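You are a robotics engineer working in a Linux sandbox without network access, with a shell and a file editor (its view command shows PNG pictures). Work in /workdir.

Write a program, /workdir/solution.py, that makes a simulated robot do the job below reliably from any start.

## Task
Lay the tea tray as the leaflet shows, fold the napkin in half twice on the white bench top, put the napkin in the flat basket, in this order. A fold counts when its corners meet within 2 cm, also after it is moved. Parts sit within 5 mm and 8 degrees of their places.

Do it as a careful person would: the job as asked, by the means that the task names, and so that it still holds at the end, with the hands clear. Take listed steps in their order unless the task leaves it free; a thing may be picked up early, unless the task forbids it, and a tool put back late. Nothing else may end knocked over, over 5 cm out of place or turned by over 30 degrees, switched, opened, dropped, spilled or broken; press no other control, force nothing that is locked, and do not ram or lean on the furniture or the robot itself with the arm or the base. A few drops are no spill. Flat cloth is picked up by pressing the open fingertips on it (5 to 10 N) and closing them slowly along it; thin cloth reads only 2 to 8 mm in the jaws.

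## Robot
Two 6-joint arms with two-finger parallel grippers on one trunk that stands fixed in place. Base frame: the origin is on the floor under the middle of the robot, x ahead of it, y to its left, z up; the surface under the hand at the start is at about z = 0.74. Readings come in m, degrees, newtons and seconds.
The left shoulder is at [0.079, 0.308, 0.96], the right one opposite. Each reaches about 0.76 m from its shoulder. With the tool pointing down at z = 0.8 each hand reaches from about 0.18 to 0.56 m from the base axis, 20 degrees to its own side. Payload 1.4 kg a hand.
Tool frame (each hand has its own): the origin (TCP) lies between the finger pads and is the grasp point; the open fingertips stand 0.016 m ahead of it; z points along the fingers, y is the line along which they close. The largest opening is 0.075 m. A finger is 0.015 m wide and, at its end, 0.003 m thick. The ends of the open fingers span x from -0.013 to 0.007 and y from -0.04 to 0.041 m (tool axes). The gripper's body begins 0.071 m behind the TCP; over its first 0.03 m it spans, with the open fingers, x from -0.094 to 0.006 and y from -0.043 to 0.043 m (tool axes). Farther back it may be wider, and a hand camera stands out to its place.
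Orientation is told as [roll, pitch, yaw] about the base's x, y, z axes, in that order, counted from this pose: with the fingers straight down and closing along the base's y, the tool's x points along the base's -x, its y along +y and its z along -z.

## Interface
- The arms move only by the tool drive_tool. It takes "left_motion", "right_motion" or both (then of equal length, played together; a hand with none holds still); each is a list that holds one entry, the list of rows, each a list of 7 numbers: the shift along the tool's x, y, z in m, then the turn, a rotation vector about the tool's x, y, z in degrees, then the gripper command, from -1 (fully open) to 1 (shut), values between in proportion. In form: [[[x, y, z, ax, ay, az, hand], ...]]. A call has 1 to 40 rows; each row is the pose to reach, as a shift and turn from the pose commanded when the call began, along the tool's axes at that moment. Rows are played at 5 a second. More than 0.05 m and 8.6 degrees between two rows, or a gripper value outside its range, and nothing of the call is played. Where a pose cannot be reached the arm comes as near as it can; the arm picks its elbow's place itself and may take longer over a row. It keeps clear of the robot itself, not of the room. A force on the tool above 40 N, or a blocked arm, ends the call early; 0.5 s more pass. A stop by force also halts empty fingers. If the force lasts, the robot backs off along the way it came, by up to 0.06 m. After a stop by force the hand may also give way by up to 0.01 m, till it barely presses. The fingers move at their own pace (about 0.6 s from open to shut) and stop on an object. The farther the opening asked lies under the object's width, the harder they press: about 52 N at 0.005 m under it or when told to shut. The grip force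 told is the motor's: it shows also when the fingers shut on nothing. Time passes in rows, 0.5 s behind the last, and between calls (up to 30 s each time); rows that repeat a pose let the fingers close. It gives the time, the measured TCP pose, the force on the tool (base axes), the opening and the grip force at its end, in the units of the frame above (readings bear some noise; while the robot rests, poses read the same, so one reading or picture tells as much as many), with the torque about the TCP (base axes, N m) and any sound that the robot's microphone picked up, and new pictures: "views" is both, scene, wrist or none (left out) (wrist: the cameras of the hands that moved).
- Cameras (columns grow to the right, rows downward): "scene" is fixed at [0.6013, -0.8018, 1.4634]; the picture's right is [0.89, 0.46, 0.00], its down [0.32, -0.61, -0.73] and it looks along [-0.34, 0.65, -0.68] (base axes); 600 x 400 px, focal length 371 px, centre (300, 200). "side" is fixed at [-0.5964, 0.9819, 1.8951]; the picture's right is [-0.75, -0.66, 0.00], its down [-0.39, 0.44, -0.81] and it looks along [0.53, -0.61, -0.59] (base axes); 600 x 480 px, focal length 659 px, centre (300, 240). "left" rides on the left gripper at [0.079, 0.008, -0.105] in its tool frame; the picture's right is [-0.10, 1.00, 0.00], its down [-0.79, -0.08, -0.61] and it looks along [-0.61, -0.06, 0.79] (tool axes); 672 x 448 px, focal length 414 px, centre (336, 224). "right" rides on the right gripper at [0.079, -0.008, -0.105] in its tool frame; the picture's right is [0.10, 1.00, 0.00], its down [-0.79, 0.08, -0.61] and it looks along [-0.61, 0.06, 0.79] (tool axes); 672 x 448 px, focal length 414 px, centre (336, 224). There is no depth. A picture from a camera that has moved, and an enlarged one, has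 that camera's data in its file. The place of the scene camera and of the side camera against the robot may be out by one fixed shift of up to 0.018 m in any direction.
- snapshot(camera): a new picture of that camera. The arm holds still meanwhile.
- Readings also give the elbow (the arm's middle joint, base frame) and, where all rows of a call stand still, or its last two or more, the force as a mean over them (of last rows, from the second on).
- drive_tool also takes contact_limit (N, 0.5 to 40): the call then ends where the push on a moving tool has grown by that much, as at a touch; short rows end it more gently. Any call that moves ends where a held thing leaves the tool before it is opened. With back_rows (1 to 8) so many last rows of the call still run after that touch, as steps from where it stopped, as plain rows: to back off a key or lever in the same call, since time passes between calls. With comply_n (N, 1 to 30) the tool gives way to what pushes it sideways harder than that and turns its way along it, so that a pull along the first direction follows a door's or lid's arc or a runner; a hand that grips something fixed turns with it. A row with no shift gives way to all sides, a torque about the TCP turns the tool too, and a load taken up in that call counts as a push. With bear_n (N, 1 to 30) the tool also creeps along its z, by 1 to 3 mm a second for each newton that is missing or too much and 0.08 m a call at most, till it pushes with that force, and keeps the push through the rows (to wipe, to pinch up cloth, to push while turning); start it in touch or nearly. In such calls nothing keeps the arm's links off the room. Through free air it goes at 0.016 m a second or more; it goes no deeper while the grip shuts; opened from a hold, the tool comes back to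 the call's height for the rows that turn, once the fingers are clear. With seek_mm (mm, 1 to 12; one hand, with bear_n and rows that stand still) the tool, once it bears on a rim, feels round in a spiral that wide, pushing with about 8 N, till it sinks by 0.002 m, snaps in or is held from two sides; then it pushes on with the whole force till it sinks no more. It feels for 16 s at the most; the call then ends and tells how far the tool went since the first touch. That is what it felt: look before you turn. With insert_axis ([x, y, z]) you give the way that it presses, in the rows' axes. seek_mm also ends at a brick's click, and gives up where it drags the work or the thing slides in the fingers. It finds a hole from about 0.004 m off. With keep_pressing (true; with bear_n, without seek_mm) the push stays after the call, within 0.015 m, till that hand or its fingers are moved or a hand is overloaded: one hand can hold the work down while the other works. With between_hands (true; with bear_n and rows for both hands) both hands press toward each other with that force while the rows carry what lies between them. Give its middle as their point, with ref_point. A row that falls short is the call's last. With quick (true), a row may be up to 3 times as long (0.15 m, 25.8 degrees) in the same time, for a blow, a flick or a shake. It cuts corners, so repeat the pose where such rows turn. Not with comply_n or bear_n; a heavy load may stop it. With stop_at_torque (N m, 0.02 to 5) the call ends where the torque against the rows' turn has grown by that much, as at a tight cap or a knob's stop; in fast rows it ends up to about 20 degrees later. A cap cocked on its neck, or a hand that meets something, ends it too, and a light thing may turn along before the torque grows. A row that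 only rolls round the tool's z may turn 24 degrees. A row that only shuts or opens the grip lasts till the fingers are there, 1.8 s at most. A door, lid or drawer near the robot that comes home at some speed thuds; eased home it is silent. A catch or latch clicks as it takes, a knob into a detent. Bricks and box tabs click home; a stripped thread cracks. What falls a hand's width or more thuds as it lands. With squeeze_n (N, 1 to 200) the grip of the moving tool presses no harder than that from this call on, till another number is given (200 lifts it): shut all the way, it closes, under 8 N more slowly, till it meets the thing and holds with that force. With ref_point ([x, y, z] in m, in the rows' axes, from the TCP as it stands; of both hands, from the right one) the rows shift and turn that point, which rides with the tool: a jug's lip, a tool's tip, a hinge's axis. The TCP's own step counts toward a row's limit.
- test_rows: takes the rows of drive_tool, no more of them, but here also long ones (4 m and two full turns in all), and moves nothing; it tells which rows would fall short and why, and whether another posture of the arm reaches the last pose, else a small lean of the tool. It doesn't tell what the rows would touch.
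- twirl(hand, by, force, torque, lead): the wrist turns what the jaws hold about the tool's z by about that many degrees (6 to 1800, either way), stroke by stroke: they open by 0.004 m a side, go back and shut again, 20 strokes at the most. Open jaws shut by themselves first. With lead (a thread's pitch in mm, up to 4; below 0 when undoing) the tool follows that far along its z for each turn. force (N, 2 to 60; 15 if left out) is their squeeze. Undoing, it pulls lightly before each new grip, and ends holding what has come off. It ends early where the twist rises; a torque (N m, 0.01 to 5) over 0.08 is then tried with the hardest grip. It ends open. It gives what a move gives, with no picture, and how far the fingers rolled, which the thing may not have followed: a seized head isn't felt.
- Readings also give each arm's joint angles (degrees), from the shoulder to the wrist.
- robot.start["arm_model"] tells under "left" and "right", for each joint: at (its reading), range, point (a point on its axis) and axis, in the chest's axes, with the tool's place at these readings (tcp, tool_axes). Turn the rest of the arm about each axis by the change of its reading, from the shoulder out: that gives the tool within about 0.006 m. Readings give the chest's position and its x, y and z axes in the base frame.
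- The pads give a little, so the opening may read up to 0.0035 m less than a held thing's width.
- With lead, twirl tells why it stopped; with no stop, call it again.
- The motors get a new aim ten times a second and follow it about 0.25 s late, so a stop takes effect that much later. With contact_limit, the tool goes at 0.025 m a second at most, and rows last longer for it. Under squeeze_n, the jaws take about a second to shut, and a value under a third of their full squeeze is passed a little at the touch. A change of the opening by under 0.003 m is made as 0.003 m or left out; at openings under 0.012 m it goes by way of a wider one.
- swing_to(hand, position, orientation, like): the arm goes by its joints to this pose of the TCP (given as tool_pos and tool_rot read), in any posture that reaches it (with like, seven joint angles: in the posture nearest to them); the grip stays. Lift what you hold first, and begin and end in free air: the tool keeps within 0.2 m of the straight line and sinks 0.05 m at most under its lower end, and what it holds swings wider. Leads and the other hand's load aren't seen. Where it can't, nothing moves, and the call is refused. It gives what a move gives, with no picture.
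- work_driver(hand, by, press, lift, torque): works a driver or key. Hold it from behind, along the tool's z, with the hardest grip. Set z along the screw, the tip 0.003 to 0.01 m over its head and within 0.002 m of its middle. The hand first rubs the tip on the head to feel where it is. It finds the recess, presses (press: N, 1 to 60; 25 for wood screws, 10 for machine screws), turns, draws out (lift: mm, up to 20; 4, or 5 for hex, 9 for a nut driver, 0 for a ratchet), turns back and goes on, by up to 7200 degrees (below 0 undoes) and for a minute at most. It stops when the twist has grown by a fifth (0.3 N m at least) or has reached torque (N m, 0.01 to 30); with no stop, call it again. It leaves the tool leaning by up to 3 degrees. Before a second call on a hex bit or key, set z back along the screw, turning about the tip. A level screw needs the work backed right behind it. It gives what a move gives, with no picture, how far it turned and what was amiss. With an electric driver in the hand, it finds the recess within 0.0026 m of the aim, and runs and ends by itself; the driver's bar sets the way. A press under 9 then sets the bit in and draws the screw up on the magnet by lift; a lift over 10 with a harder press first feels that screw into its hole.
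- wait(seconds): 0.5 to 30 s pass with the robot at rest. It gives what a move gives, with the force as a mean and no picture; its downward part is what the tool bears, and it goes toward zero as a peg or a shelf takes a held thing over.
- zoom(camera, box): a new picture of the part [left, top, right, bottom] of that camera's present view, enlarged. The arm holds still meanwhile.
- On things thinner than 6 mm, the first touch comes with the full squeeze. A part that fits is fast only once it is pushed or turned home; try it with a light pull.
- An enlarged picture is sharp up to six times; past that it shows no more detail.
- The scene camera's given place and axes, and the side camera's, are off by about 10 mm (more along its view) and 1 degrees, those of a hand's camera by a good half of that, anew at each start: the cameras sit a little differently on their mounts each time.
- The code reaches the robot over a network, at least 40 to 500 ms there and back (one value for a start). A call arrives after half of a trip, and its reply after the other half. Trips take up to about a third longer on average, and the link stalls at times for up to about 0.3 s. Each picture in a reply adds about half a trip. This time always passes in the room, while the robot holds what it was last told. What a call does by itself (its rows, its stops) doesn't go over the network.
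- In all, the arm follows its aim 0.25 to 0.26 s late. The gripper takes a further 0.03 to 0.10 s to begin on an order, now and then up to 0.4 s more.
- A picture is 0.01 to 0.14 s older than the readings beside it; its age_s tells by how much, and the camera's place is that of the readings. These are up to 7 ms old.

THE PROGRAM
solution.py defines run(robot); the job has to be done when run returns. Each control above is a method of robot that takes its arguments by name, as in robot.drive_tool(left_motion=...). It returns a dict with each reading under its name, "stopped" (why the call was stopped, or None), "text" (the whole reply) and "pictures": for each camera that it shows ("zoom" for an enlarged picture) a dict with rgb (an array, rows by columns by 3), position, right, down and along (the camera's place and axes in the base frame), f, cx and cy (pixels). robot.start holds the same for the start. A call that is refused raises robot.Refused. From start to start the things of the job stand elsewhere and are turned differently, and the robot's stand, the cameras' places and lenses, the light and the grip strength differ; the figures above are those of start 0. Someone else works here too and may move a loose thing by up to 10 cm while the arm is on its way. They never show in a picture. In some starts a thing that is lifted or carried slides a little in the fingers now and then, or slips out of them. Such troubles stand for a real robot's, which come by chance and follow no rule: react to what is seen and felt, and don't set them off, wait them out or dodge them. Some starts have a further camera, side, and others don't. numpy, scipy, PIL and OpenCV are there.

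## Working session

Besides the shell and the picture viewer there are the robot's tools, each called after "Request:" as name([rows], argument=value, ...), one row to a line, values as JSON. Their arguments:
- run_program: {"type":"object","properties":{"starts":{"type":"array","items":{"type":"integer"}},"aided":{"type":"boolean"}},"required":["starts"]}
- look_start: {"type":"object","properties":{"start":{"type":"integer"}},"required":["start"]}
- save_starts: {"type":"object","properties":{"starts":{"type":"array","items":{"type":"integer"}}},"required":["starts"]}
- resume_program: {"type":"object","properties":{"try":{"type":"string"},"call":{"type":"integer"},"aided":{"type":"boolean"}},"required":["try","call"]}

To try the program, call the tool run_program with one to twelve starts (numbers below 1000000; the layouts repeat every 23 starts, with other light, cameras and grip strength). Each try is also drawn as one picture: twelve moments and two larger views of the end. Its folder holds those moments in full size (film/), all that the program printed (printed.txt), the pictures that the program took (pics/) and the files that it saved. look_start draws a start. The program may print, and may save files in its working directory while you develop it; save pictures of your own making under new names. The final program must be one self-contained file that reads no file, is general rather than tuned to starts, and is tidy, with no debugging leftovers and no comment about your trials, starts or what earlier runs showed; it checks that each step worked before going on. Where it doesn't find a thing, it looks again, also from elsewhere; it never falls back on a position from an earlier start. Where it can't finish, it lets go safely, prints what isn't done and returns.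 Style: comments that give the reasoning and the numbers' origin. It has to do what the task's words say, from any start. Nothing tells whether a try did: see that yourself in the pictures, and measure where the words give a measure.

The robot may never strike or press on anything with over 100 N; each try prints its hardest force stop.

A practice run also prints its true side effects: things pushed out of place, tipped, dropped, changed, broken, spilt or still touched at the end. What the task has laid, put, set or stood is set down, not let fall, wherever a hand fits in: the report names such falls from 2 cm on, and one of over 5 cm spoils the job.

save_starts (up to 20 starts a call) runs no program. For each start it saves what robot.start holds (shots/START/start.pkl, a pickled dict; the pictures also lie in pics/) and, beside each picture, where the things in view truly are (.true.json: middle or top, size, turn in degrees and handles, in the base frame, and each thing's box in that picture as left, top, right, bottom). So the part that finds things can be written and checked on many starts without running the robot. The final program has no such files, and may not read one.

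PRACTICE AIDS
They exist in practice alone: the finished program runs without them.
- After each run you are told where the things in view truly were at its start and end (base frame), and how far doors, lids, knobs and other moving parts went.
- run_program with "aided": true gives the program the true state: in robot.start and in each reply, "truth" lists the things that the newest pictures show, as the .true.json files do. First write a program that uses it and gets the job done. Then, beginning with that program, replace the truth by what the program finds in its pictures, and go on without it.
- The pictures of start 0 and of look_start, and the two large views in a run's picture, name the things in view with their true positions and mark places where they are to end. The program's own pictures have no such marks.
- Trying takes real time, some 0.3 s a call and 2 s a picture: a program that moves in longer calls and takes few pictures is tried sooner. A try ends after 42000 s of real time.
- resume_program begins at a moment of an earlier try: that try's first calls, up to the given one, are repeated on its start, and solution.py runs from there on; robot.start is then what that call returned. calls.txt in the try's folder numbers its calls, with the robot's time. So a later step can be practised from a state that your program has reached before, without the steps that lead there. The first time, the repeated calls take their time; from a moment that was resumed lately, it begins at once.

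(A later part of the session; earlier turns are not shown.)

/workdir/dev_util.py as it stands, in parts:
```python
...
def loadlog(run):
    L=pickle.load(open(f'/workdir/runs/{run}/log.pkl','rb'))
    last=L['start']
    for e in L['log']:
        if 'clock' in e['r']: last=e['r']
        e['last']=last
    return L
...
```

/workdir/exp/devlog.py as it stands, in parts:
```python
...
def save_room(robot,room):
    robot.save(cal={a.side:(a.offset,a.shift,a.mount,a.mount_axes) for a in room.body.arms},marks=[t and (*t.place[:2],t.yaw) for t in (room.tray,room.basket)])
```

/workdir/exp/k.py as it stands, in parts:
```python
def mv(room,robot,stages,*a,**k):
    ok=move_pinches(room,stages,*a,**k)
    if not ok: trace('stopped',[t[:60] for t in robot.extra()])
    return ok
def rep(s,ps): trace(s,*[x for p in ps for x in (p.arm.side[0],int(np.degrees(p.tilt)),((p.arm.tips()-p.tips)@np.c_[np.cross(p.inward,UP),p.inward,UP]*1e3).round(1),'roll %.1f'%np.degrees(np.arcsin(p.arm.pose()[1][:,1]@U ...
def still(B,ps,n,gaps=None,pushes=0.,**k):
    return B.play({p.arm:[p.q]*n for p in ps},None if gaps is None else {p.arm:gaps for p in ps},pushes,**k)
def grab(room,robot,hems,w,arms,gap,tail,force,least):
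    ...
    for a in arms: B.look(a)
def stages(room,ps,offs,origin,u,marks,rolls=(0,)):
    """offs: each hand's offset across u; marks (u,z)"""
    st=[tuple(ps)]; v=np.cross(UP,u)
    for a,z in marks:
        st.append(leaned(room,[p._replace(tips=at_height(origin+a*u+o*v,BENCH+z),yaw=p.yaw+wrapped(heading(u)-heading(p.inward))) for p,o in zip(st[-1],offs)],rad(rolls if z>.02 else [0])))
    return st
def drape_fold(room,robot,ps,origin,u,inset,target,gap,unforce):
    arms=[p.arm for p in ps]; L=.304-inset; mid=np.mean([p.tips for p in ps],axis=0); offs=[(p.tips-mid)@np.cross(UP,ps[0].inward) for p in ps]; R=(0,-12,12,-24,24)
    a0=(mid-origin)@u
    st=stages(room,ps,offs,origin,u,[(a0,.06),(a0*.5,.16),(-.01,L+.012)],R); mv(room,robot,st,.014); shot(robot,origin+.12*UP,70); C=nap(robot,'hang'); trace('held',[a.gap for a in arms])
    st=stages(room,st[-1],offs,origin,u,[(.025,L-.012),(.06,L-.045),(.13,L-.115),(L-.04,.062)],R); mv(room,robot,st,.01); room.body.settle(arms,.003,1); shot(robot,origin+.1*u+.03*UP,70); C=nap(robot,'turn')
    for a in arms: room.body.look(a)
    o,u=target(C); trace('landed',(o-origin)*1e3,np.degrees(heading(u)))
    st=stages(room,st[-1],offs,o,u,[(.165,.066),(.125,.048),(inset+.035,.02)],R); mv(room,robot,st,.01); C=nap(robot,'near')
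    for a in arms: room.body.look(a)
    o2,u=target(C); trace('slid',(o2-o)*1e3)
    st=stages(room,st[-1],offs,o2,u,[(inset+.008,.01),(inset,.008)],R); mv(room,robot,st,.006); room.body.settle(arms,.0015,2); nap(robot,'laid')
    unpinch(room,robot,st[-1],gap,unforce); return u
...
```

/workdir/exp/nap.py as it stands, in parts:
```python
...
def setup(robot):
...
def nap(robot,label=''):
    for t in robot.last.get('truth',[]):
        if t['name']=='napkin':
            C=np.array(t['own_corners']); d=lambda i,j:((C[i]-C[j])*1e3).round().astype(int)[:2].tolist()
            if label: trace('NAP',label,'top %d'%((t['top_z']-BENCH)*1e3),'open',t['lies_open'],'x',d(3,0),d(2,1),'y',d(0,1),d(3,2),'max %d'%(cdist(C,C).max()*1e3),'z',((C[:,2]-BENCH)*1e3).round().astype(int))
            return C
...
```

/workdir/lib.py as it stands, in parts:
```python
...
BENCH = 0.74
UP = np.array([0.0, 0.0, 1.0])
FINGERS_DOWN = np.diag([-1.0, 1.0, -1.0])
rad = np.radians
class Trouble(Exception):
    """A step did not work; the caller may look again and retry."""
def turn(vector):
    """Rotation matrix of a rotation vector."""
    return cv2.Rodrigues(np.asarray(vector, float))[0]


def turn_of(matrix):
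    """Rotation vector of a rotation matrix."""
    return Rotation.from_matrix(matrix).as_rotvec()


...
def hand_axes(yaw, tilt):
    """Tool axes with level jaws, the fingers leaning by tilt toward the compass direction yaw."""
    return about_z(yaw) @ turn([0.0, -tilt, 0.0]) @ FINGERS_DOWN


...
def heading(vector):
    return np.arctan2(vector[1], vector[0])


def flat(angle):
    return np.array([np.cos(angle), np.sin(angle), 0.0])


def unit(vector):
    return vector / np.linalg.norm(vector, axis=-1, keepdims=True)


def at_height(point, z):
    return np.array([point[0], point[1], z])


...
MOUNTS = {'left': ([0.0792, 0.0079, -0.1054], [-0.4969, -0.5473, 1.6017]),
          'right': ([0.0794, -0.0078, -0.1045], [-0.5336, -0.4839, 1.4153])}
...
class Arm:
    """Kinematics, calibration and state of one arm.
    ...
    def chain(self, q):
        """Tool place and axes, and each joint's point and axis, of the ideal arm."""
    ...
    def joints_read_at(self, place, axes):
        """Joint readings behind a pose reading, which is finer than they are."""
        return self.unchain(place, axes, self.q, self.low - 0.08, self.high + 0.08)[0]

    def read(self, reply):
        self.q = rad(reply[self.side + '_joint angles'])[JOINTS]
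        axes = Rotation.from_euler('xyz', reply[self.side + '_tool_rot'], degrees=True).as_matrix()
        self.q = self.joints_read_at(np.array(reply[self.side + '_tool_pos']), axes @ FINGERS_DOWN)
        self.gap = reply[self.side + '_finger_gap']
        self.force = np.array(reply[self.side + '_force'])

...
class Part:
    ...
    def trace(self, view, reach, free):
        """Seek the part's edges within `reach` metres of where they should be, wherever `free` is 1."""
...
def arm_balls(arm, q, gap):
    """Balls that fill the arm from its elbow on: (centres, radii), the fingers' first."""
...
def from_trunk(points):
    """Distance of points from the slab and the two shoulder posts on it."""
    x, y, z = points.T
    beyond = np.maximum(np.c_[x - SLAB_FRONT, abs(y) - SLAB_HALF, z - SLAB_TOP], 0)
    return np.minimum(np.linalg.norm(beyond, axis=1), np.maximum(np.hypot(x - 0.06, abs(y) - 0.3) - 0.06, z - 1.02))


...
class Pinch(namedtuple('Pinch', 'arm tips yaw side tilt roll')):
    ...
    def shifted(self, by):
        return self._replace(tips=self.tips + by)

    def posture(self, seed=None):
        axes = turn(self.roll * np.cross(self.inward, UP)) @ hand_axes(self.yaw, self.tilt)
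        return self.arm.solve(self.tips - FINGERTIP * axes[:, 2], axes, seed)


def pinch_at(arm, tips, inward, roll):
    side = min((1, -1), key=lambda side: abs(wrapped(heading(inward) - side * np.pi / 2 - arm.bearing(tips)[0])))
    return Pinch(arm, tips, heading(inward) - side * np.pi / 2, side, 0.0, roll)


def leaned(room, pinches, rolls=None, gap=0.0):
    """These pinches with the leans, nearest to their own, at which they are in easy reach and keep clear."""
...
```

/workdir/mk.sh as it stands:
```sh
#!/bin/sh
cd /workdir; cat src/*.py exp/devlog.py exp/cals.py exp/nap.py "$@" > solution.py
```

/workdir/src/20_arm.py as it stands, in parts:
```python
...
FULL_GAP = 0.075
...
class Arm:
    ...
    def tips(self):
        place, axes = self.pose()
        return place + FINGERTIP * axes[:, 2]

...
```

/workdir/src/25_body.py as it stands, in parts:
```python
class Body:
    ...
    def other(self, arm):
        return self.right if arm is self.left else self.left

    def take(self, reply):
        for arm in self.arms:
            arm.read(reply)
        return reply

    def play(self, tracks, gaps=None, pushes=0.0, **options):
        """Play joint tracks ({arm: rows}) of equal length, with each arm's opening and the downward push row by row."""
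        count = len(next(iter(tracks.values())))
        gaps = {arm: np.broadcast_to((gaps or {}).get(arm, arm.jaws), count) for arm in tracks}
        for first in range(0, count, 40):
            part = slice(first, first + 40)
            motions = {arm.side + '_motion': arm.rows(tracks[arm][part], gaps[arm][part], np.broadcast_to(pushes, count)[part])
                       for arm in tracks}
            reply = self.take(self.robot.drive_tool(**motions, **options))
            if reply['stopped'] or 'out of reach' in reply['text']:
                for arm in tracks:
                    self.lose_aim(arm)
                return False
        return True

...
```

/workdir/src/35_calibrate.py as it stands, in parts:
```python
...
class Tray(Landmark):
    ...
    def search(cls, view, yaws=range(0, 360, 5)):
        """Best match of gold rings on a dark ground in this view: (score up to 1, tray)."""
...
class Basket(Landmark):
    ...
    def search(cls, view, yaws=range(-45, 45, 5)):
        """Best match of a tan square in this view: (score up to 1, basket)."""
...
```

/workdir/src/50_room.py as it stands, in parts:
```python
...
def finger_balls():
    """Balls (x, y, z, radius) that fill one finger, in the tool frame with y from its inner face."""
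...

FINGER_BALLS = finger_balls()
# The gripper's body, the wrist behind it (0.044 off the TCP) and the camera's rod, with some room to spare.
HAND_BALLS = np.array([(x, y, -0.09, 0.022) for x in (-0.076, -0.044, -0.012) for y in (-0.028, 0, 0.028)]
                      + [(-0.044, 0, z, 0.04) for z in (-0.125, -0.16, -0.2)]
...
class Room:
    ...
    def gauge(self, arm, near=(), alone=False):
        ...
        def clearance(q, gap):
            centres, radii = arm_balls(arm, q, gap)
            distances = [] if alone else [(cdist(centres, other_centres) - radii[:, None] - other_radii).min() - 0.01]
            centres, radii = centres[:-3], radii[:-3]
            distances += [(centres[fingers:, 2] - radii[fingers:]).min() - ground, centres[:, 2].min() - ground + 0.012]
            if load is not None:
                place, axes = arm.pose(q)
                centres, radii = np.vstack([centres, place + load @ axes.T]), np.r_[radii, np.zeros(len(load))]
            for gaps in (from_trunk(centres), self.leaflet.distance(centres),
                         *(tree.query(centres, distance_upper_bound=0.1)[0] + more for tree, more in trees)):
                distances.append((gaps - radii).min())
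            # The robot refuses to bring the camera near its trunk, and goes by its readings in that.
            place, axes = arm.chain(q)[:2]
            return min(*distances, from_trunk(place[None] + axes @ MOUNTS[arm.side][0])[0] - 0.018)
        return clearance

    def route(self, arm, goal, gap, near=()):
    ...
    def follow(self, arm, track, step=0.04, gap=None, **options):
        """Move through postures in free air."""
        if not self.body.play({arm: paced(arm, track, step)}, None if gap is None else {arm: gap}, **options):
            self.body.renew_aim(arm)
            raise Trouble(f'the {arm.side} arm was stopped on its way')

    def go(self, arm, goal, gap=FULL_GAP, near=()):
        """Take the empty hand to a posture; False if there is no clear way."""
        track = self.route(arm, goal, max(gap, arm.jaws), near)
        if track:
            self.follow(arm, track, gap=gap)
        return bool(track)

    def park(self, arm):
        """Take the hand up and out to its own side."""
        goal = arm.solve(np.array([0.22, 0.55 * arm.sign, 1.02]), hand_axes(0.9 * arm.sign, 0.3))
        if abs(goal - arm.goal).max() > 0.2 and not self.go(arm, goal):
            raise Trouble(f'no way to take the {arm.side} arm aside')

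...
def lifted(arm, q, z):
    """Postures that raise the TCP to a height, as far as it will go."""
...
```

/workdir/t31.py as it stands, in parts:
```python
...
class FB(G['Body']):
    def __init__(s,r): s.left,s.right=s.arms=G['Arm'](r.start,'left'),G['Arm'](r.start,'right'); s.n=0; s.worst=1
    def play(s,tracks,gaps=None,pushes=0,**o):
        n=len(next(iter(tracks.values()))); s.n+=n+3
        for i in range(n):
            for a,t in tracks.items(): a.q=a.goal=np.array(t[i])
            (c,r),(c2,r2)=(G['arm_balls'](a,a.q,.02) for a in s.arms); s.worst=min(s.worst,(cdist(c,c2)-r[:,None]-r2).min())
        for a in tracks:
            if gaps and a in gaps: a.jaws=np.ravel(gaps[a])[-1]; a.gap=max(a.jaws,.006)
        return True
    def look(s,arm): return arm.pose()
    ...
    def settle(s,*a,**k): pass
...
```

```bash
cd /workdir && python3 - <<'E'
from dev_util import *
from lib import *
np.set_printoptions(precision=3,suppress=True,linewidth=160)
L=loadlog('020_start106'); e=L['log'][5]; prev=L['log'][4]['r']; a=Arm(L['start'],'right'); a.read(prev); p,R=a.chain(a.q)[:2]
for i,row in enumerate(e['args']['right_motion'][0]):
    P=p+R@row[:3]; A=R@turn(rad(row[3:6])); q=a.joints_read_at(P,A); a.q=q; c,r=arm_balls(a,q,.055); d=from_trunk(c)-r
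    print(i+1,P,Rotation.from_matrix(A@FINGERS_DOWN).as_euler('xyz',degrees=True).round(),np.degrees(q).round(),'cam',P+A@MOUNTS['right'][0],round(d.min(),3),d.argmin(),len(d))
E
```

```text
1 [ 0.303 -0.536  0.953] [-2. -1.  4.] [-39.  20.  87.  71.  91. -43.] cam [ 0.222 -0.546  1.056] -0.006 82 83
2 [ 0.301 -0.505  0.942] [-2. -2. 10.] [-35.  14.  97.  66.  90. -45.] cam [ 0.22  -0.524  1.044] -0.003 82 83
3 [ 0.301 -0.472  0.932] [-2. -3. 16.] [-30.   9. 105.  62.  89. -46.] cam [ 0.221 -0.499  1.032] -0.001 82 83
4 [ 0.3   -0.435  0.921] [-3. -4. 23.] [-23.   4. 113.  58.  89. -46.] cam [ 0.221 -0.472  1.02 ] 0.0 82 83
5 [ 0.297 -0.397  0.91 ] [-3. -5. 28.] [-16.   0. 120.  54.  88. -44.] cam [ 0.22  -0.442  1.008] 0.001 82 83
6 [ 0.291 -0.359  0.899] [-3. -6. 34.] [ -9.  -4. 126.  51.  88. -43.] cam [ 0.218 -0.412  0.995] 0.0 82 83
7 [ 0.284 -0.322  0.888] [-3. -7. 41.] [ -0.  -7. 131.  48.  87. -40.] cam [ 0.215 -0.384  0.982] -0.0 82 83
8 [ 0.273 -0.286  0.877] [-3. -9. 47.] [  9.  -9. 136.  44.  87. -38.] cam [ 0.211 -0.356  0.969] -0.001 82 83
9 [ 0.261 -0.252  0.866] [ -3. -10.  53.] [ 18. -10. 140.  41.  86. -35.] cam [ 0.205 -0.331  0.956] -0.001 82 83
10 [ 0.247 -0.221  0.855] [ -3. -11.  59.] [ 26. -10. 143.  37.  86. -32.] cam [ 0.2   -0.307  0.943] -0.001 82 83
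11 [ 0.232 -0.196  0.841] [ -2. -11.  66.] [ 34.  -8. 145.  33.  86. -31.] cam [ 0.196 -0.287  0.928] -0.0 82 83
12 [ 0.222 -0.174  0.83 ] [ -2. -12.  72.] [ 41.  -7. 146.  29.  85. -31.] cam [ 0.195 -0.27   0.915] -0.0 82 83
13 [ 0.218 -0.156  0.819] [ -3. -13.  79.] [ 45.  -4. 147.  24.  85. -33.] cam [ 0.202 -0.256  0.903] 0.0 82 83
14 [ 0.227 -0.142  0.818] [ -4. -14.  82.] [ 46.  -1. 145.  22.  84. -35.] cam [ 0.214 -0.244  0.9  ] 0.001 82 83
```

```bash
cd /workdir && cat > exp/l.py <<'E'
import re
def run(robot):
    robot,room,n=setup(robot); B=room.body
    for a in (B.right,):
        for hand in(-1,1):
          for yaw,tilt,y,z in [(90,t,y,z) for z in(.756,.82,.9) for y in(-.3,-.14,0.05) for t in(0,16)]+[(0,0,y,z) for z in(.756,.82) for y in(-.3,-.1)]+[(45,0,-.14,.756)]:
            if hand==1 and (z!=.756 or tilt): continue
            p,R=a.aim; A=hand_axes(rad(yaw),rad(tilt)); xs=np.arange(.30,.149,-.004)
            rows=[[*(R.T@(np.array([x,y,z])-p)),*np.degrees(turn_of(R.T@A)),hand] for x in xs]
            r=robot.test_rows(right_motion=[[[float(v) for v in row] for row in rows]]); m=re.search(r'row (\d+)',r['text'])
            trace(hand,yaw,tilt,y,z,m and round(xs[int(m.group(1))-1],3),r['text'][:130].replace('\n','|'))
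E
./mk.sh exp/l.py
```

```text
(no output)
```

Request:
run_program(starts=[106], aided=true)

```text
start 106: the program ran to its end; ended at 7 s after 31 calls; force stops 0; side effects: none; picture: runs/021_start106/film.png
truly, at the start (base frame, m): tea tray middle [0.327, 0.254, 0.748], turned -98.0 degrees; clay teapot middle [0.534, 0.193, 0.773], turned -96.0 degrees; tea tin middle [0.606, 0.333, 0.774], turned -168.0 degrees; small cup middle [0.394, 0.486, 0.768], turned 21.0 degrees; small cup middle [0.506, -0.361, 0.768], turned -55.0 degrees; small cup middle [0.464, -0.528, 0.768], turned -45.0 degrees; tea strainer middle [0.67, -0.364, 0.758], turned -23.0 degrees; teapot lid middle [0.582, -0.125, 0.753], turned 14.0 degrees; napkin middle [0.363, -0.049, 0.74], its own corners [[0.215, 0.117, 0.742], [0.198, -0.185, 0.741], [0.501, -0.208, 0.741], [0.518, 0.094, 0.741]], 100% lying open; white bench top top [0.528, -0.05, 0.74], turned -90.0 degrees; napkin basket top [0.325, -0.329, 0.744], turned -83.0 degrees; flat basket middle [0.325, -0.329, 0.754], turned -83.0 degrees
truly, at the end (base frame, m): tea tray middle [0.327, 0.254, 0.748], turned -98.0 degrees; clay teapot middle [0.534, 0.193, 0.773], turned -96.0 degrees; tea tin middle [0.606, 0.333, 0.774], turned -168.0 degrees; small cup middle [0.394, 0.486, 0.768], turned 21.0 degrees; small cup middle [0.506, -0.361, 0.768], turned -55.0 degrees; small cup middle [0.464, -0.528, 0.768], turned -45.0 degrees; tea strainer middle [0.67, -0.364, 0.758], turned -23.0 degrees; teapot lid middle [0.582, -0.125, 0.753], turned 14.0 degrees; napkin middle [0.363, -0.049, 0.74], its own corners [[0.215, 0.117, 0.742], [0.198, -0.185, 0.741], [0.501, -0.208, 0.741],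 [0.518, 0.094, 0.741]], 100% lying open; white bench top top [0.528, -0.05, 0.74], turned -90.0 degrees; napkin basket top [0.325, -0.329, 0.744], turned -83.0 degrees; flat basket middle [0.325, -0.329, 0.754], turned -83.0 degrees
```

```bash
cd /workdir && cut -c1-150 runs/021_start106/trace.txt
```

```text
3 -1 90 0 -0.3 0.756 0.224 right hand would fall short: row 20, 21, 22, 23, 24, 25, 26, 27, 28, 29, 30, 31, 32, 33, 34, 35, 36, 37, 38 (row 20: the ar
4 -1 90 16 -0.3 0.756 0.224 right hand would fall short: row 20, 21, 22, 23, 24, 25, 26, 27, 28, 29, 30, 31, 32, 33, 34, 35, 36, 37, 38 (row 20: the a
5 -1 90 0 -0.14 0.756 0.224 right hand would fall short: row 20, 21, 22, 23, 24, 25, 26, 27, 28, 29, 30, 31, 32, 33, 34, 35, 36, 37, 38 (row 20: the a
6 -1 90 16 -0.14 0.756 0.224 right hand would fall short: row 20, 21, 22, 23, 24, 25, 26, 27, 28, 29, 30, 31, 32, 33, 34, 35, 36, 37, 38 (row 20: the 
7 -1 90 0 0.05 0.756 0.224 right hand would fall short: row 20, 21, 22, 23, 24, 25, 26, 27, 28, 29, 30, 31, 32, 33, 34, 35, 36, 37, 38 (row 20: the ar
8 -1 90 16 0.05 0.756 0.224 right hand would fall short: row 20, 21, 22, 23, 24, 25, 26, 27, 28, 29, 30, 31, 32, 33, 34, 35, 36, 37, 38 (row 20: the a
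9 -1 90 0 -0.3 0.82 0.216 right hand would fall short: row 22, 23, 24, 25, 26, 27, 28, 29, 30, 31, 32, 33, 34, 35, 36, 37, 38 (row 22: the arm would m
10 -1 90 16 -0.3 0.82 0.216 right hand would fall short: row 22, 23, 24, 25, 26, 27, 28, 29, 30, 31, 32, 33, 34, 35, 36, 37, 38 (row 22: the arm would
11 -1 90 0 -0.14 0.82 0.216 right hand would fall short: row 22, 23, 24, 25, 26, 27, 28, 29, 30, 31, 32, 33, 34, 35, 36, 37, 38 (row 22: the arm would
12 -1 90 16 -0.14 0.82 0.216 right hand would fall short: row 22, 23, 24, 25, 26, 27, 28, 29, 30, 31, 32, 33, 34, 35, 36, 37, 38 (row 22: the arm woul
13 -1 90 0 0.05 0.82 0.216 right hand would fall short: row 22, 23, 24, 25, 26, 27, 28, 29, 30, 31, 32, 33, 34, 35, 36, 37, 38 (row 22: the arm would 
14 -1 90 16 0.05 0.82 0.216 right hand would fall short: row 22, 23, 24, 25, 26, 27, 28, 29, 30, 31, 32, 33, 34, 35, 36, 37, 38 (row 22: the arm would
15 -1 90 0 -0.3 0.9 0.188 right hand would fall short: row 29, 30, 31, 32, 33, 34, 35, 36, 37, 38 (row 29: the arm would meet the robot's body; short 
16 -1 90 16 -0.3 0.9 0.188 right hand would fall short: row 29, 30, 31, 32, 33, 34, 35, 36, 37, 38 (row 29: the arm would meet the robot's body; short
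17 -1 90 0 -0.14 0.9 None every row is in reach
18 -1 90 16 -0.14 0.9 None every row is in reach
19 -1 90 0 0.05 0.9 None every row is in reach
20 -1 90 16 0.05 0.9 None every row is in reach
21 -1 0 0 -0.3 0.756 0.2 right hand would fall short: row 26, 27, 28, 29, 30, 31, 32, 33, 34, 35, 36, 37, 38 (row 26: the arm would meet the robot's b
22 -1 0 0 -0.1 0.756 0.168 right hand would fall short: row 34, 35, 36, 37, 38 (row 34: the arm would meet the robot's body; short by 0.003 m and 0.0 
23 -1 0 0 -0.3 0.82 0.224 right hand would fall short: row 20, 21, 22, 23, 24, 25, 26, 27, 28, 29, 30, 31, 32, 33, 34, 35, 36, 37, 38 (row 20: the arm
24 -1 0 0 -0.1 0.82 0.168 right hand would fall short: row 34, 35, 36, 37, 38 (row 34: the arm would meet the robot's body; short by 0.004 m and 0.0 d
25 -1 45 0 -0.14 0.756 0.208 right hand would fall short: row 24, 25, 26, 27, 28, 29, 30, 31, 32, 33, 34, 35, 36, 37, 38 (row 24: the arm would meet t
26 1 90 0 -0.3 0.756 0.224 right hand would fall short: row 20, 21, 22, 23, 24, 25, 26, 27, 28, 29, 30, 31, 32, 33, 34, 35, 36, 37, 38 (row 20: the ar
27 1 90 0 -0.14 0.756 0.224 right hand would fall short: row 20, 21, 22, 23, 24, 25, 26, 27, 28, 29, 30, 31, 32, 33, 34, 35, 36, 37, 38 (row 20: the a
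28 1 90 0 0.05 0.756 0.224 right hand would fall short: row 20, 21, 22, 23, 24, 25, 26, 27, 28, 29, 30, 31, 32, 33, 34, 35, 36, 37, 38 (row 20: the ar
29 1 0 0 -0.3 0.756 0.2 right hand would fall short: row 26, 27, 28, 29, 30, 31, 32, 33, 34, 35, 36, 37, 38 (row 26: the arm would meet the robot's bo
30 1 0 0 -0.1 0.756 0.168 right hand would fall short: row 34, 35, 36, 37, 38 (row 34: the arm would meet the robot's body; short by 0.003 m and 0.0 d
31 1 45 0 -0.14 0.756 0.208 right hand would fall short: row 24, 25, 26, 27, 28, 29, 30, 31, 32, 33, 34, 35, 36, 37, 38 (row 24: the arm would meet th
```

```bash
cd /workdir && python3 - <<'E'
s=open('src/50_room.py').read()
old=s[s.index("            # The robot refuses to bring the camera"):s.index("        return clearance\n")]
new='''            # The robot refuses to bring the camera or the open fingers near its trunk, and goes by its readings in that.
            place, axes = arm.chain(q)[:2]
            guarded = np.vstack([OPEN_FINGERS, np.r_[MOUNTS[arm.side][0], 0.006]])
            return min(*distances, (from_trunk(place + guarded[:, :3] @ axes.T) - guarded[:, 3]).min() - 0.012)
'''
s=s.replace(old,new)
s=s.replace("FINGER_BALLS = finger_balls()\n","FINGER_BALLS = finger_balls()\nOPEN_FINGERS = np.vstack([(FINGER_BALLS + [0, FULL_GAP / 2, 0, 0]) * [1, side, 1, 1] for side in (1, -1)])\n")
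open('src/50_room.py','w').write(s)
s=open('exp/k.py').read()
a=s.index('def still'); b=s.index('def stages')
s=s[:a]+'''def grab(room,robot,hems,w,arms,gap,tail,force,least,style=4):
    B=room.body
    ps=leaned(room,[pinch_at(a,at_height(h+w*(tail+gap/2),BENCH+.001),w,0.) for a,h in zip(arms,hems)],gap=gap); up=leaned(room,[p.shifted(.05*UP) for p in ps],gap=gap)
    for a in B.arms: room.follow(a,lifted(a,a.goal,.86))
    if len(arms)==1: room.park(B.other(arms[0]))
    for p in up:
        if not room.go(p.arm,p.posture(),gap): raise Trouble('no way to hover')
    def at(dz): return [p.shifted(dz*UP) for p in ps]
    mv(room,robot,[up,at(.012)],.012); B.settle(arms,.001,3); mv(room,robot,[at(.012),at(-.007)],.004)
    goals={a:a.goal for a in arms}; push={a:force-1. for a in arms}
    def hold(gaps,share=1.,**k):
        sag={a:a.sag for a in arms}; n=len(gaps)
        ok=B.play({a:[goals[a]]*n for a in arms},{a:gaps for a in arms},{a:push[a]*share for a in arms},**k)
        for a in arms: a.sag=sag[a]
        return ok
    def bear(now):
        hold([now]*4,np.array([.4,.8,1,1]),squeeze_n=200)
        for _ in range(2):
            if all(abs(a.force[2]-force-2)<2 for a in arms): break
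            for a in arms: push[a]=np.clip(push[a]+force+2-a.force[2],0,20)
            hold([now]*3)
        rep('press',ps); trace('push',[round(v,1) for v in push.values()])
    now=gap
    for _ in range(5):
        bear(now)
        if style=='slow': ok=hold([0],squeeze_n=7) and hold([0,0],squeeze_n=200)
        elif style=='sq': ok=hold([0],squeeze_n=30) and hold([0,0],squeeze_n=200)
        else: ok=hold(np.r_[np.arange(now-style/1e3,0.001,-style/1e3),0,0])
        if ok: break
        now=max(a.gap for a in arms); rep('halt',ps)
    rep('shut',ps); trace('clock',robot.last['clock']); hold([0]*3,np.array([.6,.3,0])); floor={a:a.tips()[2]-.001 for a in arms}
    mv(room,robot,[at(-.007),at(.012)],.004); trace('up',[a.gap for a in arms])
    for a in arms: B.look(a)
    ps=[p._replace(tips=at_height(p.tips,floor[p.arm])) for p in ps]; room.floor=floor
    if min(a.gap for a in arms)<least:
        unpinch(room,robot,at(.012),gap,0,0); return None
    return at(.012)
def unpinch(room,robot,ps,gap,force,shift=1,level=.003):
    B=room.body; arms=[p.arm for p in ps]; low=[p._replace(tips=at_height(p.tips,room.floor[p.arm]+(level-.004 if force else level+.001))) for p in ps]
    mv(room,robot,[ps,low],.004); B.settle(arms,.002,1) if not force else B.play({a:[a.goal]*2 for a in arms},None,{a:force for a in arms}); rep('down',low); gs=np.linspace(.008,gap,int(gap/.004))
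    for a in arms: B.look(a)
    wide=[p.shifted(-shift*gap/2*p.inward) for p in low]
    mv(room,robot,[low,wide],count=len(gs),gaps={a:gs for a in arms},pushes={a:force for a in arms}); rep('open',wide); nap(robot,'open')
    for a in arms: B.look(a)
    mv(room,robot,[wide,[p.shifted(.012*UP) for p in wide],leaned(room,[p.shifted(.06*UP) for p in wide],gap=gap)],.006)
    for a in arms: B.look(a)
'''+s[b:]
a=s.index('def drape_fold')
s=s[:a]+'''def drape_fold(room,robot,ps,origin,u,inset,target,gap,unforce,over,pace):
    arms=[p.arm for p in ps]; L=.304-inset; mid=np.mean([p.tips for p in ps],axis=0); offs=[(p.tips-mid)@np.cross(UP,ps[0].inward) for p in ps]; R=(0,-12,12,-24,24)
    a0=(mid-origin)@u
    st=stages(room,ps,offs,origin,u,[(a0,.06),(a0*.5-.01,.16),(-.025,L+.012)],R); mv(room,robot,st,.014); C=nap(robot,'hang'); trace('held',[a.gap for a in arms])
    st=stages(room,st[-1],offs,origin,u,[(.02,L-.002),(.065,L-.03),(.13,L-.1),(L-.04,.062)],R); mv(room,robot,st[:4],pace); mv(room,robot,st[3:],.012); room.body.settle(arms,.003,1); C=nap(robot,'turn')
    o,u=target(C); trace('landed',(o-origin)*1e3,np.degrees(heading(u)))
    st=stages(room,st[-1],offs,o,u,[(.165,.07),(.12,.058),(inset+.02,.04)],R); mv(room,robot,st,.01); C=nap(robot,'near')
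    for a in arms: room.body.look(a)
    o2,u=target(C); trace('slid',(o2-o)*1e3)
    st=stages(room,st[-1],offs,o2,u,[(inset-over,.03),(inset-over,.02),(inset-.2*over,.007),(inset,.006)],[0]); mv(room,robot,st,.006); nap(robot,'laid')
    unpinch(room,robot,st[-1],gap,unforce); return u
def fold1(room,robot,gap,tail,force,style,pace,over,unf):
    robot.tag='f1'; gap/=1e3; tail/=1e3
    for k in range(2):
        C=nap(robot,'start'); u=unit(at_height((C[[3,2]]-C[[0,1]]).mean(0),0)); v=np.cross(UP,u)
        ps=grab(room,robot,C[[0,1]]+np.array([[-.02],[.02]])*v,u,room.body.arms,gap,tail,force,.0005,style)
        if ps: break
    else: raise Trouble('missed')
    def t1(C): return at_height(C[[2,3]].mean(0),BENCH),unit(np.cross(at_height(C[3]-C[2],0),UP))
    u1=drape_fold(room,robot,ps,at_height([.28,C[:,1].mean()],BENCH),flat(0),gap+tail,t1,gap,unf,over/1e3,pace/1e3); C=nap(robot,'FOLD1'); return u1
def run(robot):
    robot,room,n=setup(robot); B=room.body
    # gap tail force style pace over unforce
    V={'100':(55,6,8,4,12,15,4),'102':(55,6,8,8,30,15,0),'103':(55,6,8,'slow',30,0,4),'101':(55,6,8,'sq',30,22,4),
       '107':(45,6,8,'slow',20,15,4),'108':(45,6,8,8,40,8,4),'109':(65,6,8,'sq',20,15,4),'111':(55,0,8,'slow',40,8,4)}[n]
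    try: fold1(room,robot,*V)
    except Trouble as e: print('GAVE UP',robot.tag,e); trace('GAVE UP',e)
    except Exception:
        import traceback; trace(traceback.format_exc()); print('CRASH')
    finally: save_room(robot,room)
'''
open('exp/k.py','w').write(s)
s=open('src/25_body.py').read()
a=s.index("    def play("); b=s.index("            reply = self.take(self.robot.drive_tool")
s=s[:a]+'''    def play(self, tracks, gaps=None, pushes=None, **options):
        """Play joint tracks ({arm: rows}) of equal length; gaps and pushes give each arm's opening and downward push."""
        count = len(next(iter(tracks.values())))
        plans = {arm: (track, np.broadcast_to((gaps or {}).get(arm, arm.jaws), count),
                       np.broadcast_to((pushes or {}).get(arm, 0.0), count)) for arm, track in tracks.items()}
        for first in range(0, count, 40):
            motions = {arm.side + '_motion': arm.rows(*(column[first:first + 40] for column in plan))
                       for arm, plan in plans.items()}
'''+s[b:]
open('src/25_body.py','w').write(s)
E
./mk.sh exp/k.py && python3 t31.py 100,101,102,103,107,108,109,111
```

```text
100  rows 242 arms apart 0.045
101  rows 226 arms apart 0.041
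102  rows 220 arms apart 0.045
103  rows 220 arms apart 0.044
107  rows 232 arms apart 0.033
108  rows 224 arms apart 0.048
109  rows 226 arms apart 0.043
111  rows 223 arms apart 0.048
```

Request:
run_program(starts=[100,101,102,103,107,108,109,111], aided=true)

```text
start 100: the program ran to its end; ended at 78 s after 37 calls; force stops 0; side effects: none; picture: runs/022_start100/film.png
truly, at the start (base frame, m): tea tray middle [0.321, 0.421, 0.748], turned -77.0 degrees; clay teapot middle [0.54, 0.249, 0.773], turned 10.0 degrees; tea tin middle [0.62, 0.45, 0.774], turned -54.0 degrees; small cup middle [0.296, 0.226, 0.768], turned -7.0 degrees; small cup middle [0.508, -0.215, 0.768], turned -23.0 degrees; small cup middle [0.513, -0.429, 0.768], turned -31.0 degrees; tea strainer middle [0.602, -0.327, 0.758], turned 117.0 degrees; teapot lid middle [0.499, -0.301, 0.753], turned -85.0 degrees; napkin middle [0.384, -0.001, 0.74], its own corners [[0.229, 0.158, 0.742], [0.226, -0.145, 0.741], [0.53, -0.153, 0.741], [0.532, 0.149, 0.741]], 100% lying open; white bench top top [0.528, 0.0, 0.74], turned -90.0 degrees; napkin basket top [0.299, -0.322, 0.744], turned -93.0 degrees; flat basket middle [0.299, -0.322, 0.754], turned -93.0 degrees
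truly, at the end (base frame, m): tea tray middle [0.321, 0.421, 0.748], turned -77.0 degrees; clay teapot middle [0.54, 0.249, 0.773], turned 10.0 degrees; tea tin middle [0.62, 0.45, 0.774], turned -54.0 degrees; small cup middle [0.296, 0.226, 0.768], turned -7.0 degrees; small cup middle [0.508, -0.215, 0.768], turned -23.0 degrees; small cup middle [0.513, -0.429, 0.768], turned -31.0 degrees; tea strainer middle [0.602, -0.327, 0.758], turned 117.0 degrees; teapot lid middle [0.499, -0.301, 0.753], turned -85.0 degrees; napkin middle [0.324, -0.006, 0.744], its own corners [[0.293, 0.15, 0.742], [0.266, -0.147, 0.742], [0.238, -0.147, 0.741], [0.263, 0.147, 0.741]], 52% lying open; white bench top top [0.528, 0.0, 0.74], turned -90.0 degrees; flat basket middle [0.299, -0.322, 0.754], turned -93.0 degrees; leaflet middle [0.759, 0.009, 0.873], turned -90.0 degrees

start 101: the program ran to its end; ended at 60 s after 37 calls; force stops 0; side effects: none; picture: runs/022_start101/film.png
truly, at the start (base frame, m): tea tray middle [0.347, 0.134, 0.748], turned -180.0 degrees; clay teapot middle [0.567, 0.177, 0.773], turned 82.0 degrees; tea tin middle [0.476, 0.33, 0.774], turned -168.0 degrees; small cup middle [0.585, 0.003, 0.768], turned -136.0 degrees; small cup middle [0.543, -0.553, 0.768], turned 179.0 degrees; small cup middle [0.573, -0.633, 0.768], turned -79.0 degrees; tea strainer middle [0.587, -0.145, 0.758], turned 49.0 degrees; teapot lid middle [0.605, -0.311, 0.753], turned -73.0 degrees; napkin middle [0.384, -0.151, 0.74], its own corners [[0.229, 0.008, 0.742], [0.226, -0.295, 0.741], [0.53, -0.303, 0.741], [0.532, -0.001, 0.741]], 100% lying open; white bench top top [0.528, -0.15, 0.74], turned -90.0 degrees; napkin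 basket top [0.306, -0.435, 0.744], turned -92.0 degrees; flat basket middle [0.306, -0.435, 0.754], turned -92.0 degrees
truly, at the end (base frame, m): tea tray middle [0.347, 0.134, 0.748], turned -180.0 degrees; clay teapot middle [0.567, 0.177, 0.773], turned 82.0 degrees; tea tin middle [0.476, 0.33, 0.774], turned -168.0 degrees; small cup middle [0.585, 0.003, 0.768], turned -136.0 degrees; small cup middle [0.543, -0.553, 0.768], turned 179.0 degrees; small cup middle [0.573, -0.633, 0.768], turned -79.0 degrees; tea strainer middle [0.587, -0.145, 0.758], turned 49.0 degrees; teapot lid middle [0.605, -0.311, 0.753], turned -73.0 degrees; napkin middle [0.34, -0.165, 0.743], its own corners [[0.292, -0.012, 0.743], [0.291, -0.309, 0.742], [0.26, -0.311, 0.741], [0.269, -0.012, 0.741]], 53% lying open; white bench top top [0.528, -0.15, 0.74], turned -90.0 degrees; flat basket middle [0.306, -0.435, 0.754], turned -92.0 degrees; leaflet middle [0.77, -0.099, 0.873], turned -89.0 degrees

start 102: the program ran to its end; ended at 61 s after 37 calls; force stops 0; side effects: none; picture: runs/022_start102/film.png
truly, at the start (base frame, m): tea tray middle [0.298, 0.346, 0.748], turned -91.0 degrees; clay teapot middle [0.528, 0.232, 0.773], turned -14.0 degrees; tea tin middle [0.709, 0.344, 0.774], turned 104.0 degrees; small cup middle [0.481, 0.455, 0.768], turned 46.0 degrees; small cup middle [0.549, -0.198, 0.768], turned 107.0 degrees; small cup middle [0.663, -0.268, 0.768], turned 169.0 degrees; tea strainer middle [0.456, -0.194, 0.758], turned 5.0 degrees; teapot lid middle [0.569, -0.456, 0.753], turned -9.0 degrees; napkin middle [0.384, -0.001, 0.74], its own corners [[0.229, 0.158, 0.742], [0.226, -0.145, 0.741], [0.53, -0.153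, 0.741], [0.532, 0.149, 0.741]], 100% lying open; white bench top top [0.528, 0.0, 0.74], turned -90.0 degrees; napkin basket top [0.29, -0.309, 0.744], turned -86.0 degrees; flat basket middle [0.29, -0.309, 0.754], turned -86.0 degrees
truly, at the end (base frame, m): tea tray middle [0.298, 0.346, 0.748], turned -91.0 degrees; clay teapot middle [0.528, 0.232, 0.773], turned -14.0 degrees; tea tin middle [0.709, 0.344, 0.774], turned 104.0 degrees; small cup middle [0.481, 0.455, 0.768], turned 46.0 degrees; small cup middle [0.549, -0.198, 0.768], turned 107.0 degrees; small cup middle [0.663, -0.268, 0.768], turned 169.0 degrees; tea strainer middle [0.456, -0.194, 0.758], turned 5.0 degrees; teapot lid middle [0.569, -0.456, 0.753], turned -9.0 degrees; napkin middle [0.354, 0.001, 0.743], its own corners [[0.289, 0.155, 0.742], [0.292, -0.142, 0.742], [0.278, -0.15, 0.741], [0.275, 0.152, 0.741]], 55% lying open; white bench top top [0.528, 0.0, 0.74], turned -90.0 degrees; napkin basket top [0.29, -0.309, 0.744], turned -86.0 degrees; flat basket middle [0.29, -0.309, 0.754], turned -86.0 degrees; leaflet middle [0.723, 0.001, 0.873], turned -90.0 degrees

start 103: the program ran to its end; ended at 68 s after 38 calls; force stops 0; side effects: none; picture: runs/022_start103/film.png
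truly, at the start (base frame, m): tea tray middle [0.373, 0.486, 0.748], turned 86.0 degrees; clay teapot middle [0.55, 0.246, 0.773], turned -9.0 degrees; tea tin middle [0.592, 0.383, 0.774], turned -148.0 degrees; small cup middle [0.625, 0.484, 0.768], turned -12.0 degrees; small cup middle [0.697, -0.273, 0.768], turned 96.0 degrees; small cup middle [0.554, -0.358, 0.768], turned 58.0 degrees; tea strainer middle [0.546, -0.449, 0.758], turned 82.0 degrees; teapot lid middle [0.456, -0.282, 0.753], turned -28.0 degrees; napkin middle [0.384, -0.001, 0.74], its own corners [[0.229, 0.158, 0.742], [0.226, -0.145, 0.741], [0.53, -0.153, 0.741], [0.532, 0.149, 0.741]], 100% lying open; white bench top top [0.528, 0.0, 0.74], turned -90.0 degrees; napkin basket top [0.283, -0.289, 0.744], turned -91.0 degrees; flat basket middle [0.283, -0.289, 0.754], turned -91.0 degrees
truly, at the end (base frame, m): tea tray middle [0.373, 0.486, 0.748], turned 86.0 degrees; clay teapot middle [0.55, 0.246, 0.773], turned -9.0 degrees; tea tin middle [0.592, 0.383, 0.774], turned -148.0 degrees; small cup middle [0.625, 0.484, 0.768], turned -12.0 degrees; small cup middle [0.697, -0.273, 0.768], turned 96.0 degrees; small cup middle [0.554, -0.358, 0.768], turned 58.0 degrees; tea strainer middle [0.546, -0.449, 0.758], turned 82.0 degrees; teapot lid middle [0.456, -0.282, 0.753], turned -28.0 degrees; napkin middle [0.329, 0.004, 0.743], its own corners [[0.301, 0.163, 0.741], [0.273, -0.134, 0.742], [0.237, -0.139, 0.741], [0.258, 0.157, 0.741]], 55% lying open; white bench top top [0.528, 0.0, 0.74], turned -90.0 degrees; napkin basket top [0.283, -0.289, 0.744], turned -91.0 degrees; flat basket middle [0.283, -0.289, 0.754], turned -91.0 degrees; leaflet middle [0.745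, 0.088, 0.873], turned -92.0 degrees

start 107: the program ran to its end; ended at 54 s after 34 calls; force stops 0; side effects: none; picture: runs/022_start107/film.png
truly, at the start (base frame, m): tea tray middle [0.349, 0.373, 0.748], turned -93.0 degrees; clay teapot middle [0.548, 0.276, 0.773], turned -7.0 degrees; tea tin middle [0.653, 0.472, 0.774], turned 126.0 degrees; small cup middle [0.346, 0.564, 0.768], turned 90.0 degrees; small cup middle [0.549, -0.23, 0.768], turned -78.0 degrees; small cup middle [0.615, -0.383, 0.768], turned 76.0 degrees; tea strainer middle [0.5, -0.408, 0.758], turned 124.0 degrees; teapot lid middle [0.671, -0.177, 0.753], turned -76.0 degrees; napkin middle [0.48, 0.044, 0.74], its own corners [[0.323, 0.2, 0.742], [0.324, -0.102, 0.741], [0.628, -0.106, 0.741], [0.627, 0.195, 0.741]], 100% lying open; white bench top top [0.578, 0.05, 0.74], turned -90.0 degrees; napkin basket top [0.351, -0.223, 0.744], turned -84.0 degrees; flat basket middle [0.351, -0.223, 0.754], turned -84.0 degrees
truly, at the end (base frame, m): tea tray middle [0.349, 0.373, 0.748], turned -93.0 degrees; clay teapot middle [0.548, 0.276, 0.773], turned -7.0 degrees; tea tin middle [0.653, 0.472, 0.774], turned 126.0 degrees; small cup middle [0.346, 0.564, 0.768], turned 90.0 degrees; small cup middle [0.549, -0.23, 0.768], turned -78.0 degrees; small cup middle [0.615, -0.383, 0.768], turned 76.0 degrees; tea strainer middle [0.5, -0.408, 0.758], turned 124.0 degrees; teapot lid middle [0.671, -0.177, 0.753], turned -76.0 degrees; napkin middle [0.343, 0.021, 0.743], its own corners [[0.294, 0.171, 0.741], [0.307, -0.12, 0.742], [0.28, -0.131, 0.741], [0.265, 0.17, 0.741]], 49% lying open; white bench top top [0.578, 0.05, 0.74],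 turned -90.0 degrees; napkin basket top [0.351, -0.225, 0.744], turned -84.0 degrees; flat basket middle [0.351, -0.225, 0.754], turned -84.0 degrees; leaflet middle [0.764, 0.103, 0.873], turned -96.0 degrees

start 108: the program ran to its end; ended at 93 s after 57 calls; force stops 0; side effects: none; picture: runs/022_start108/film.png
truly, at the start (base frame, m): tea tray middle [0.301, 0.243, 0.748], turned -93.0 degrees; clay teapot middle [0.504, 0.232, 0.773], turned -14.0 degrees; tea tin middle [0.486, 0.484, 0.774], turned 78.0 degrees; small cup middle [0.471, 0.403, 0.768], turned 0.0 degrees; small cup middle [0.513, -0.262, 0.768], turned -95.0 degrees; small cup middle [0.579, -0.177, 0.768], turned 157.0 degrees; tea strainer middle [0.474, -0.385, 0.758], turned -111.0 degrees; teapot lid middle [0.582, -0.354, 0.753], turned 156.0 degrees; napkin middle [0.384, -0.051, 0.74], its own corners [[0.229, 0.108, 0.742], [0.226, -0.195, 0.741], [0.53, -0.203, 0.741], [0.532, 0.099, 0.741]], 100% lying open; white bench top top [0.528, -0.05, 0.74], turned -90.0 degrees; napkin basket top [0.287, -0.361, 0.744], turned -91.0 degrees; flat basket middle [0.287, -0.361, 0.754], turned -91.0 degrees
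truly, at the end (base frame, m): tea tray middle [0.301, 0.243, 0.748], turned -93.0 degrees; clay teapot middle [0.504, 0.232, 0.773], turned -14.0 degrees; tea tin middle [0.486, 0.484, 0.774], turned 78.0 degrees; small cup middle [0.471, 0.403, 0.768], turned 0.0 degrees; small cup middle [0.513, -0.262, 0.768], turned -95.0 degrees; small cup middle [0.579, -0.177, 0.768], turned 157.0 degrees; tea strainer middle [0.474, -0.385, 0.758], turned -111.0 degrees; teapot lid middle [0.582, -0.354, 0.753], turned 156.0 degrees; napkin middle [0.371, -0.076, 0.741], its own corners [[0.24, 0.092, 0.742], [0.212, -0.195, 0.744], [0.49, -0.247, 0.741], [0.538, 0.052, 0.741]], 100% lying open; white bench top top [0.528, -0.05, 0.74], turned -90.0 degrees; napkin basket top [0.287, -0.361, 0.744], turned -91.0 degrees; flat basket middle [0.287, -0.361, 0.754], turned -91.0 degrees
GAVE UP f1 missed

start 109: the program ran to its end; ended at 55 s after 37 calls; force stops 0; side effects: none; picture: runs/022_start109/film.png
truly, at the start (base frame, m): tea tray middle [0.338, 0.159, 0.748], turned -89.0 degrees; clay teapot middle [0.54, 0.09, 0.773], turned -6.0 degrees; tea tin middle [0.569, 0.233, 0.774], turned 167.0 degrees; small cup middle [0.62, 0.362, 0.768], turned -169.0 degrees; small cup middle [0.561, -0.378, 0.768], turned 162.0 degrees; small cup middle [0.576, -0.536, 0.768], turned -111.0 degrees; tea strainer middle [0.627, -0.142, 0.758], turned 85.0 degrees; teapot lid middle [0.714, -0.371, 0.753], turned 5.0 degrees; napkin middle [0.385, -0.148, 0.74], its own corners [[0.231, 0.011, 0.742], [0.226, -0.291, 0.741], [0.53, -0.301, 0.741], [0.534, 0.001, 0.741]], 100% lying open; white bench top top [0.578, -0.15, 0.74], turned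 -90.0 degrees; napkin basket top [0.359, -0.46, 0.744], turned -91.0 degrees; flat basket middle [0.359, -0.46, 0.754], turned -91.0 degrees
truly, at the end (base frame, m): tea tray middle [0.338, 0.159, 0.748], turned -89.0 degrees; clay teapot middle [0.54, 0.09, 0.773], turned -6.0 degrees; tea tin middle [0.569, 0.233, 0.774], turned 167.0 degrees; small cup middle [0.62, 0.362, 0.768], turned -169.0 degrees; small cup middle [0.561, -0.378, 0.768], turned 162.0 degrees; small cup middle [0.576, -0.536, 0.768], turned -111.0 degrees; tea strainer middle [0.627, -0.142, 0.758], turned 85.0 degrees; teapot lid middle [0.714, -0.371, 0.753], turned 5.0 degrees; napkin middle [0.326, -0.165, 0.744], its own corners [[0.326, -0.008, 0.743], [0.266, -0.295, 0.744], [0.197, -0.287, 0.739], [0.326, -0.02, 0.741]], 54% lying open; white bench top top [0.578, -0.15, 0.74], turned -90.0 degrees; napkin basket top [0.359, -0.46, 0.744], turned -91.0 degrees; flat basket middle [0.359, -0.46, 0.754], turned -91.0 degrees; leaflet middle [0.808, -0.103, 0.873], turned -91.0 degrees

start 111: the program ran to its end; ended at 64 s after 37 calls; force stops 0; side effects: none; picture: runs/022_start111/film.png
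truly, at the start (base frame, m): tea tray middle [0.363, 0.283, 0.748], turned -90.0 degrees; clay teapot middle [0.565, 0.188, 0.773], turned 3.0 degrees; tea tin middle [0.764, 0.268, 0.774], turned -118.0 degrees; small cup middle [0.487, 0.484, 0.768], turned 100.0 degrees; small cup middle [0.535, -0.304, 0.768], turned -117.0 degrees; small cup middle [0.53, -0.396, 0.768], turned -152.0 degrees; tea strainer middle [0.714, -0.318, 0.758], turned -98.0 degrees; teapot lid middle [0.741, -0.41, 0.753], turned -84.0 degrees; napkin middle [0.45, -0.064, 0.74], its own corners [[0.304, 0.103, 0.742], [0.284, -0.198, 0.741], [0.587, -0.225, 0.741], [0.607, 0.077, 0.741]], 100% lying open; white bench top top [0.578, -0.05, 0.74], turned -90.0 degrees; napkin basket top [0.342, -0.336, 0.744], turned -84.0 degrees; flat basket middle [0.342, -0.336, 0.754], turned -84.0 degrees
truly, at the end (base frame, m): tea tray middle [0.363, 0.283, 0.748], turned -90.0 degrees; clay teapot middle [0.565, 0.188, 0.773], turned 3.0 degrees; tea tin middle [0.764, 0.268, 0.774], turned -118.0 degrees; small cup middle [0.487, 0.484, 0.768], turned 100.0 degrees; small cup middle [0.535, -0.304, 0.768], turned -117.0 degrees; small cup middle [0.53, -0.396, 0.768], turned -152.0 degrees; tea strainer middle [0.714, -0.318, 0.758], turned -98.0 degrees; teapot lid middle [0.741, -0.41, 0.753], turned -84.0 degrees; napkin middle [0.338, -0.09, 0.745], its own corners [[0.331, 0.066, 0.742], [0.289, -0.213, 0.742], [0.235, -0.225, 0.741], [0.281, 0.067, 0.741]], 53% lying open; white bench top top [0.578, -0.05, 0.74], turned -90.0 degrees; napkin basket top [0.342, -0.336, 0.744], turned -84.0 degrees; flat basket middle [0.342, -0.336, 0.754], turned -84.0 degrees; leaflet middle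 [0.762, -0.048, 0.873], turned -92.0 degrees
```

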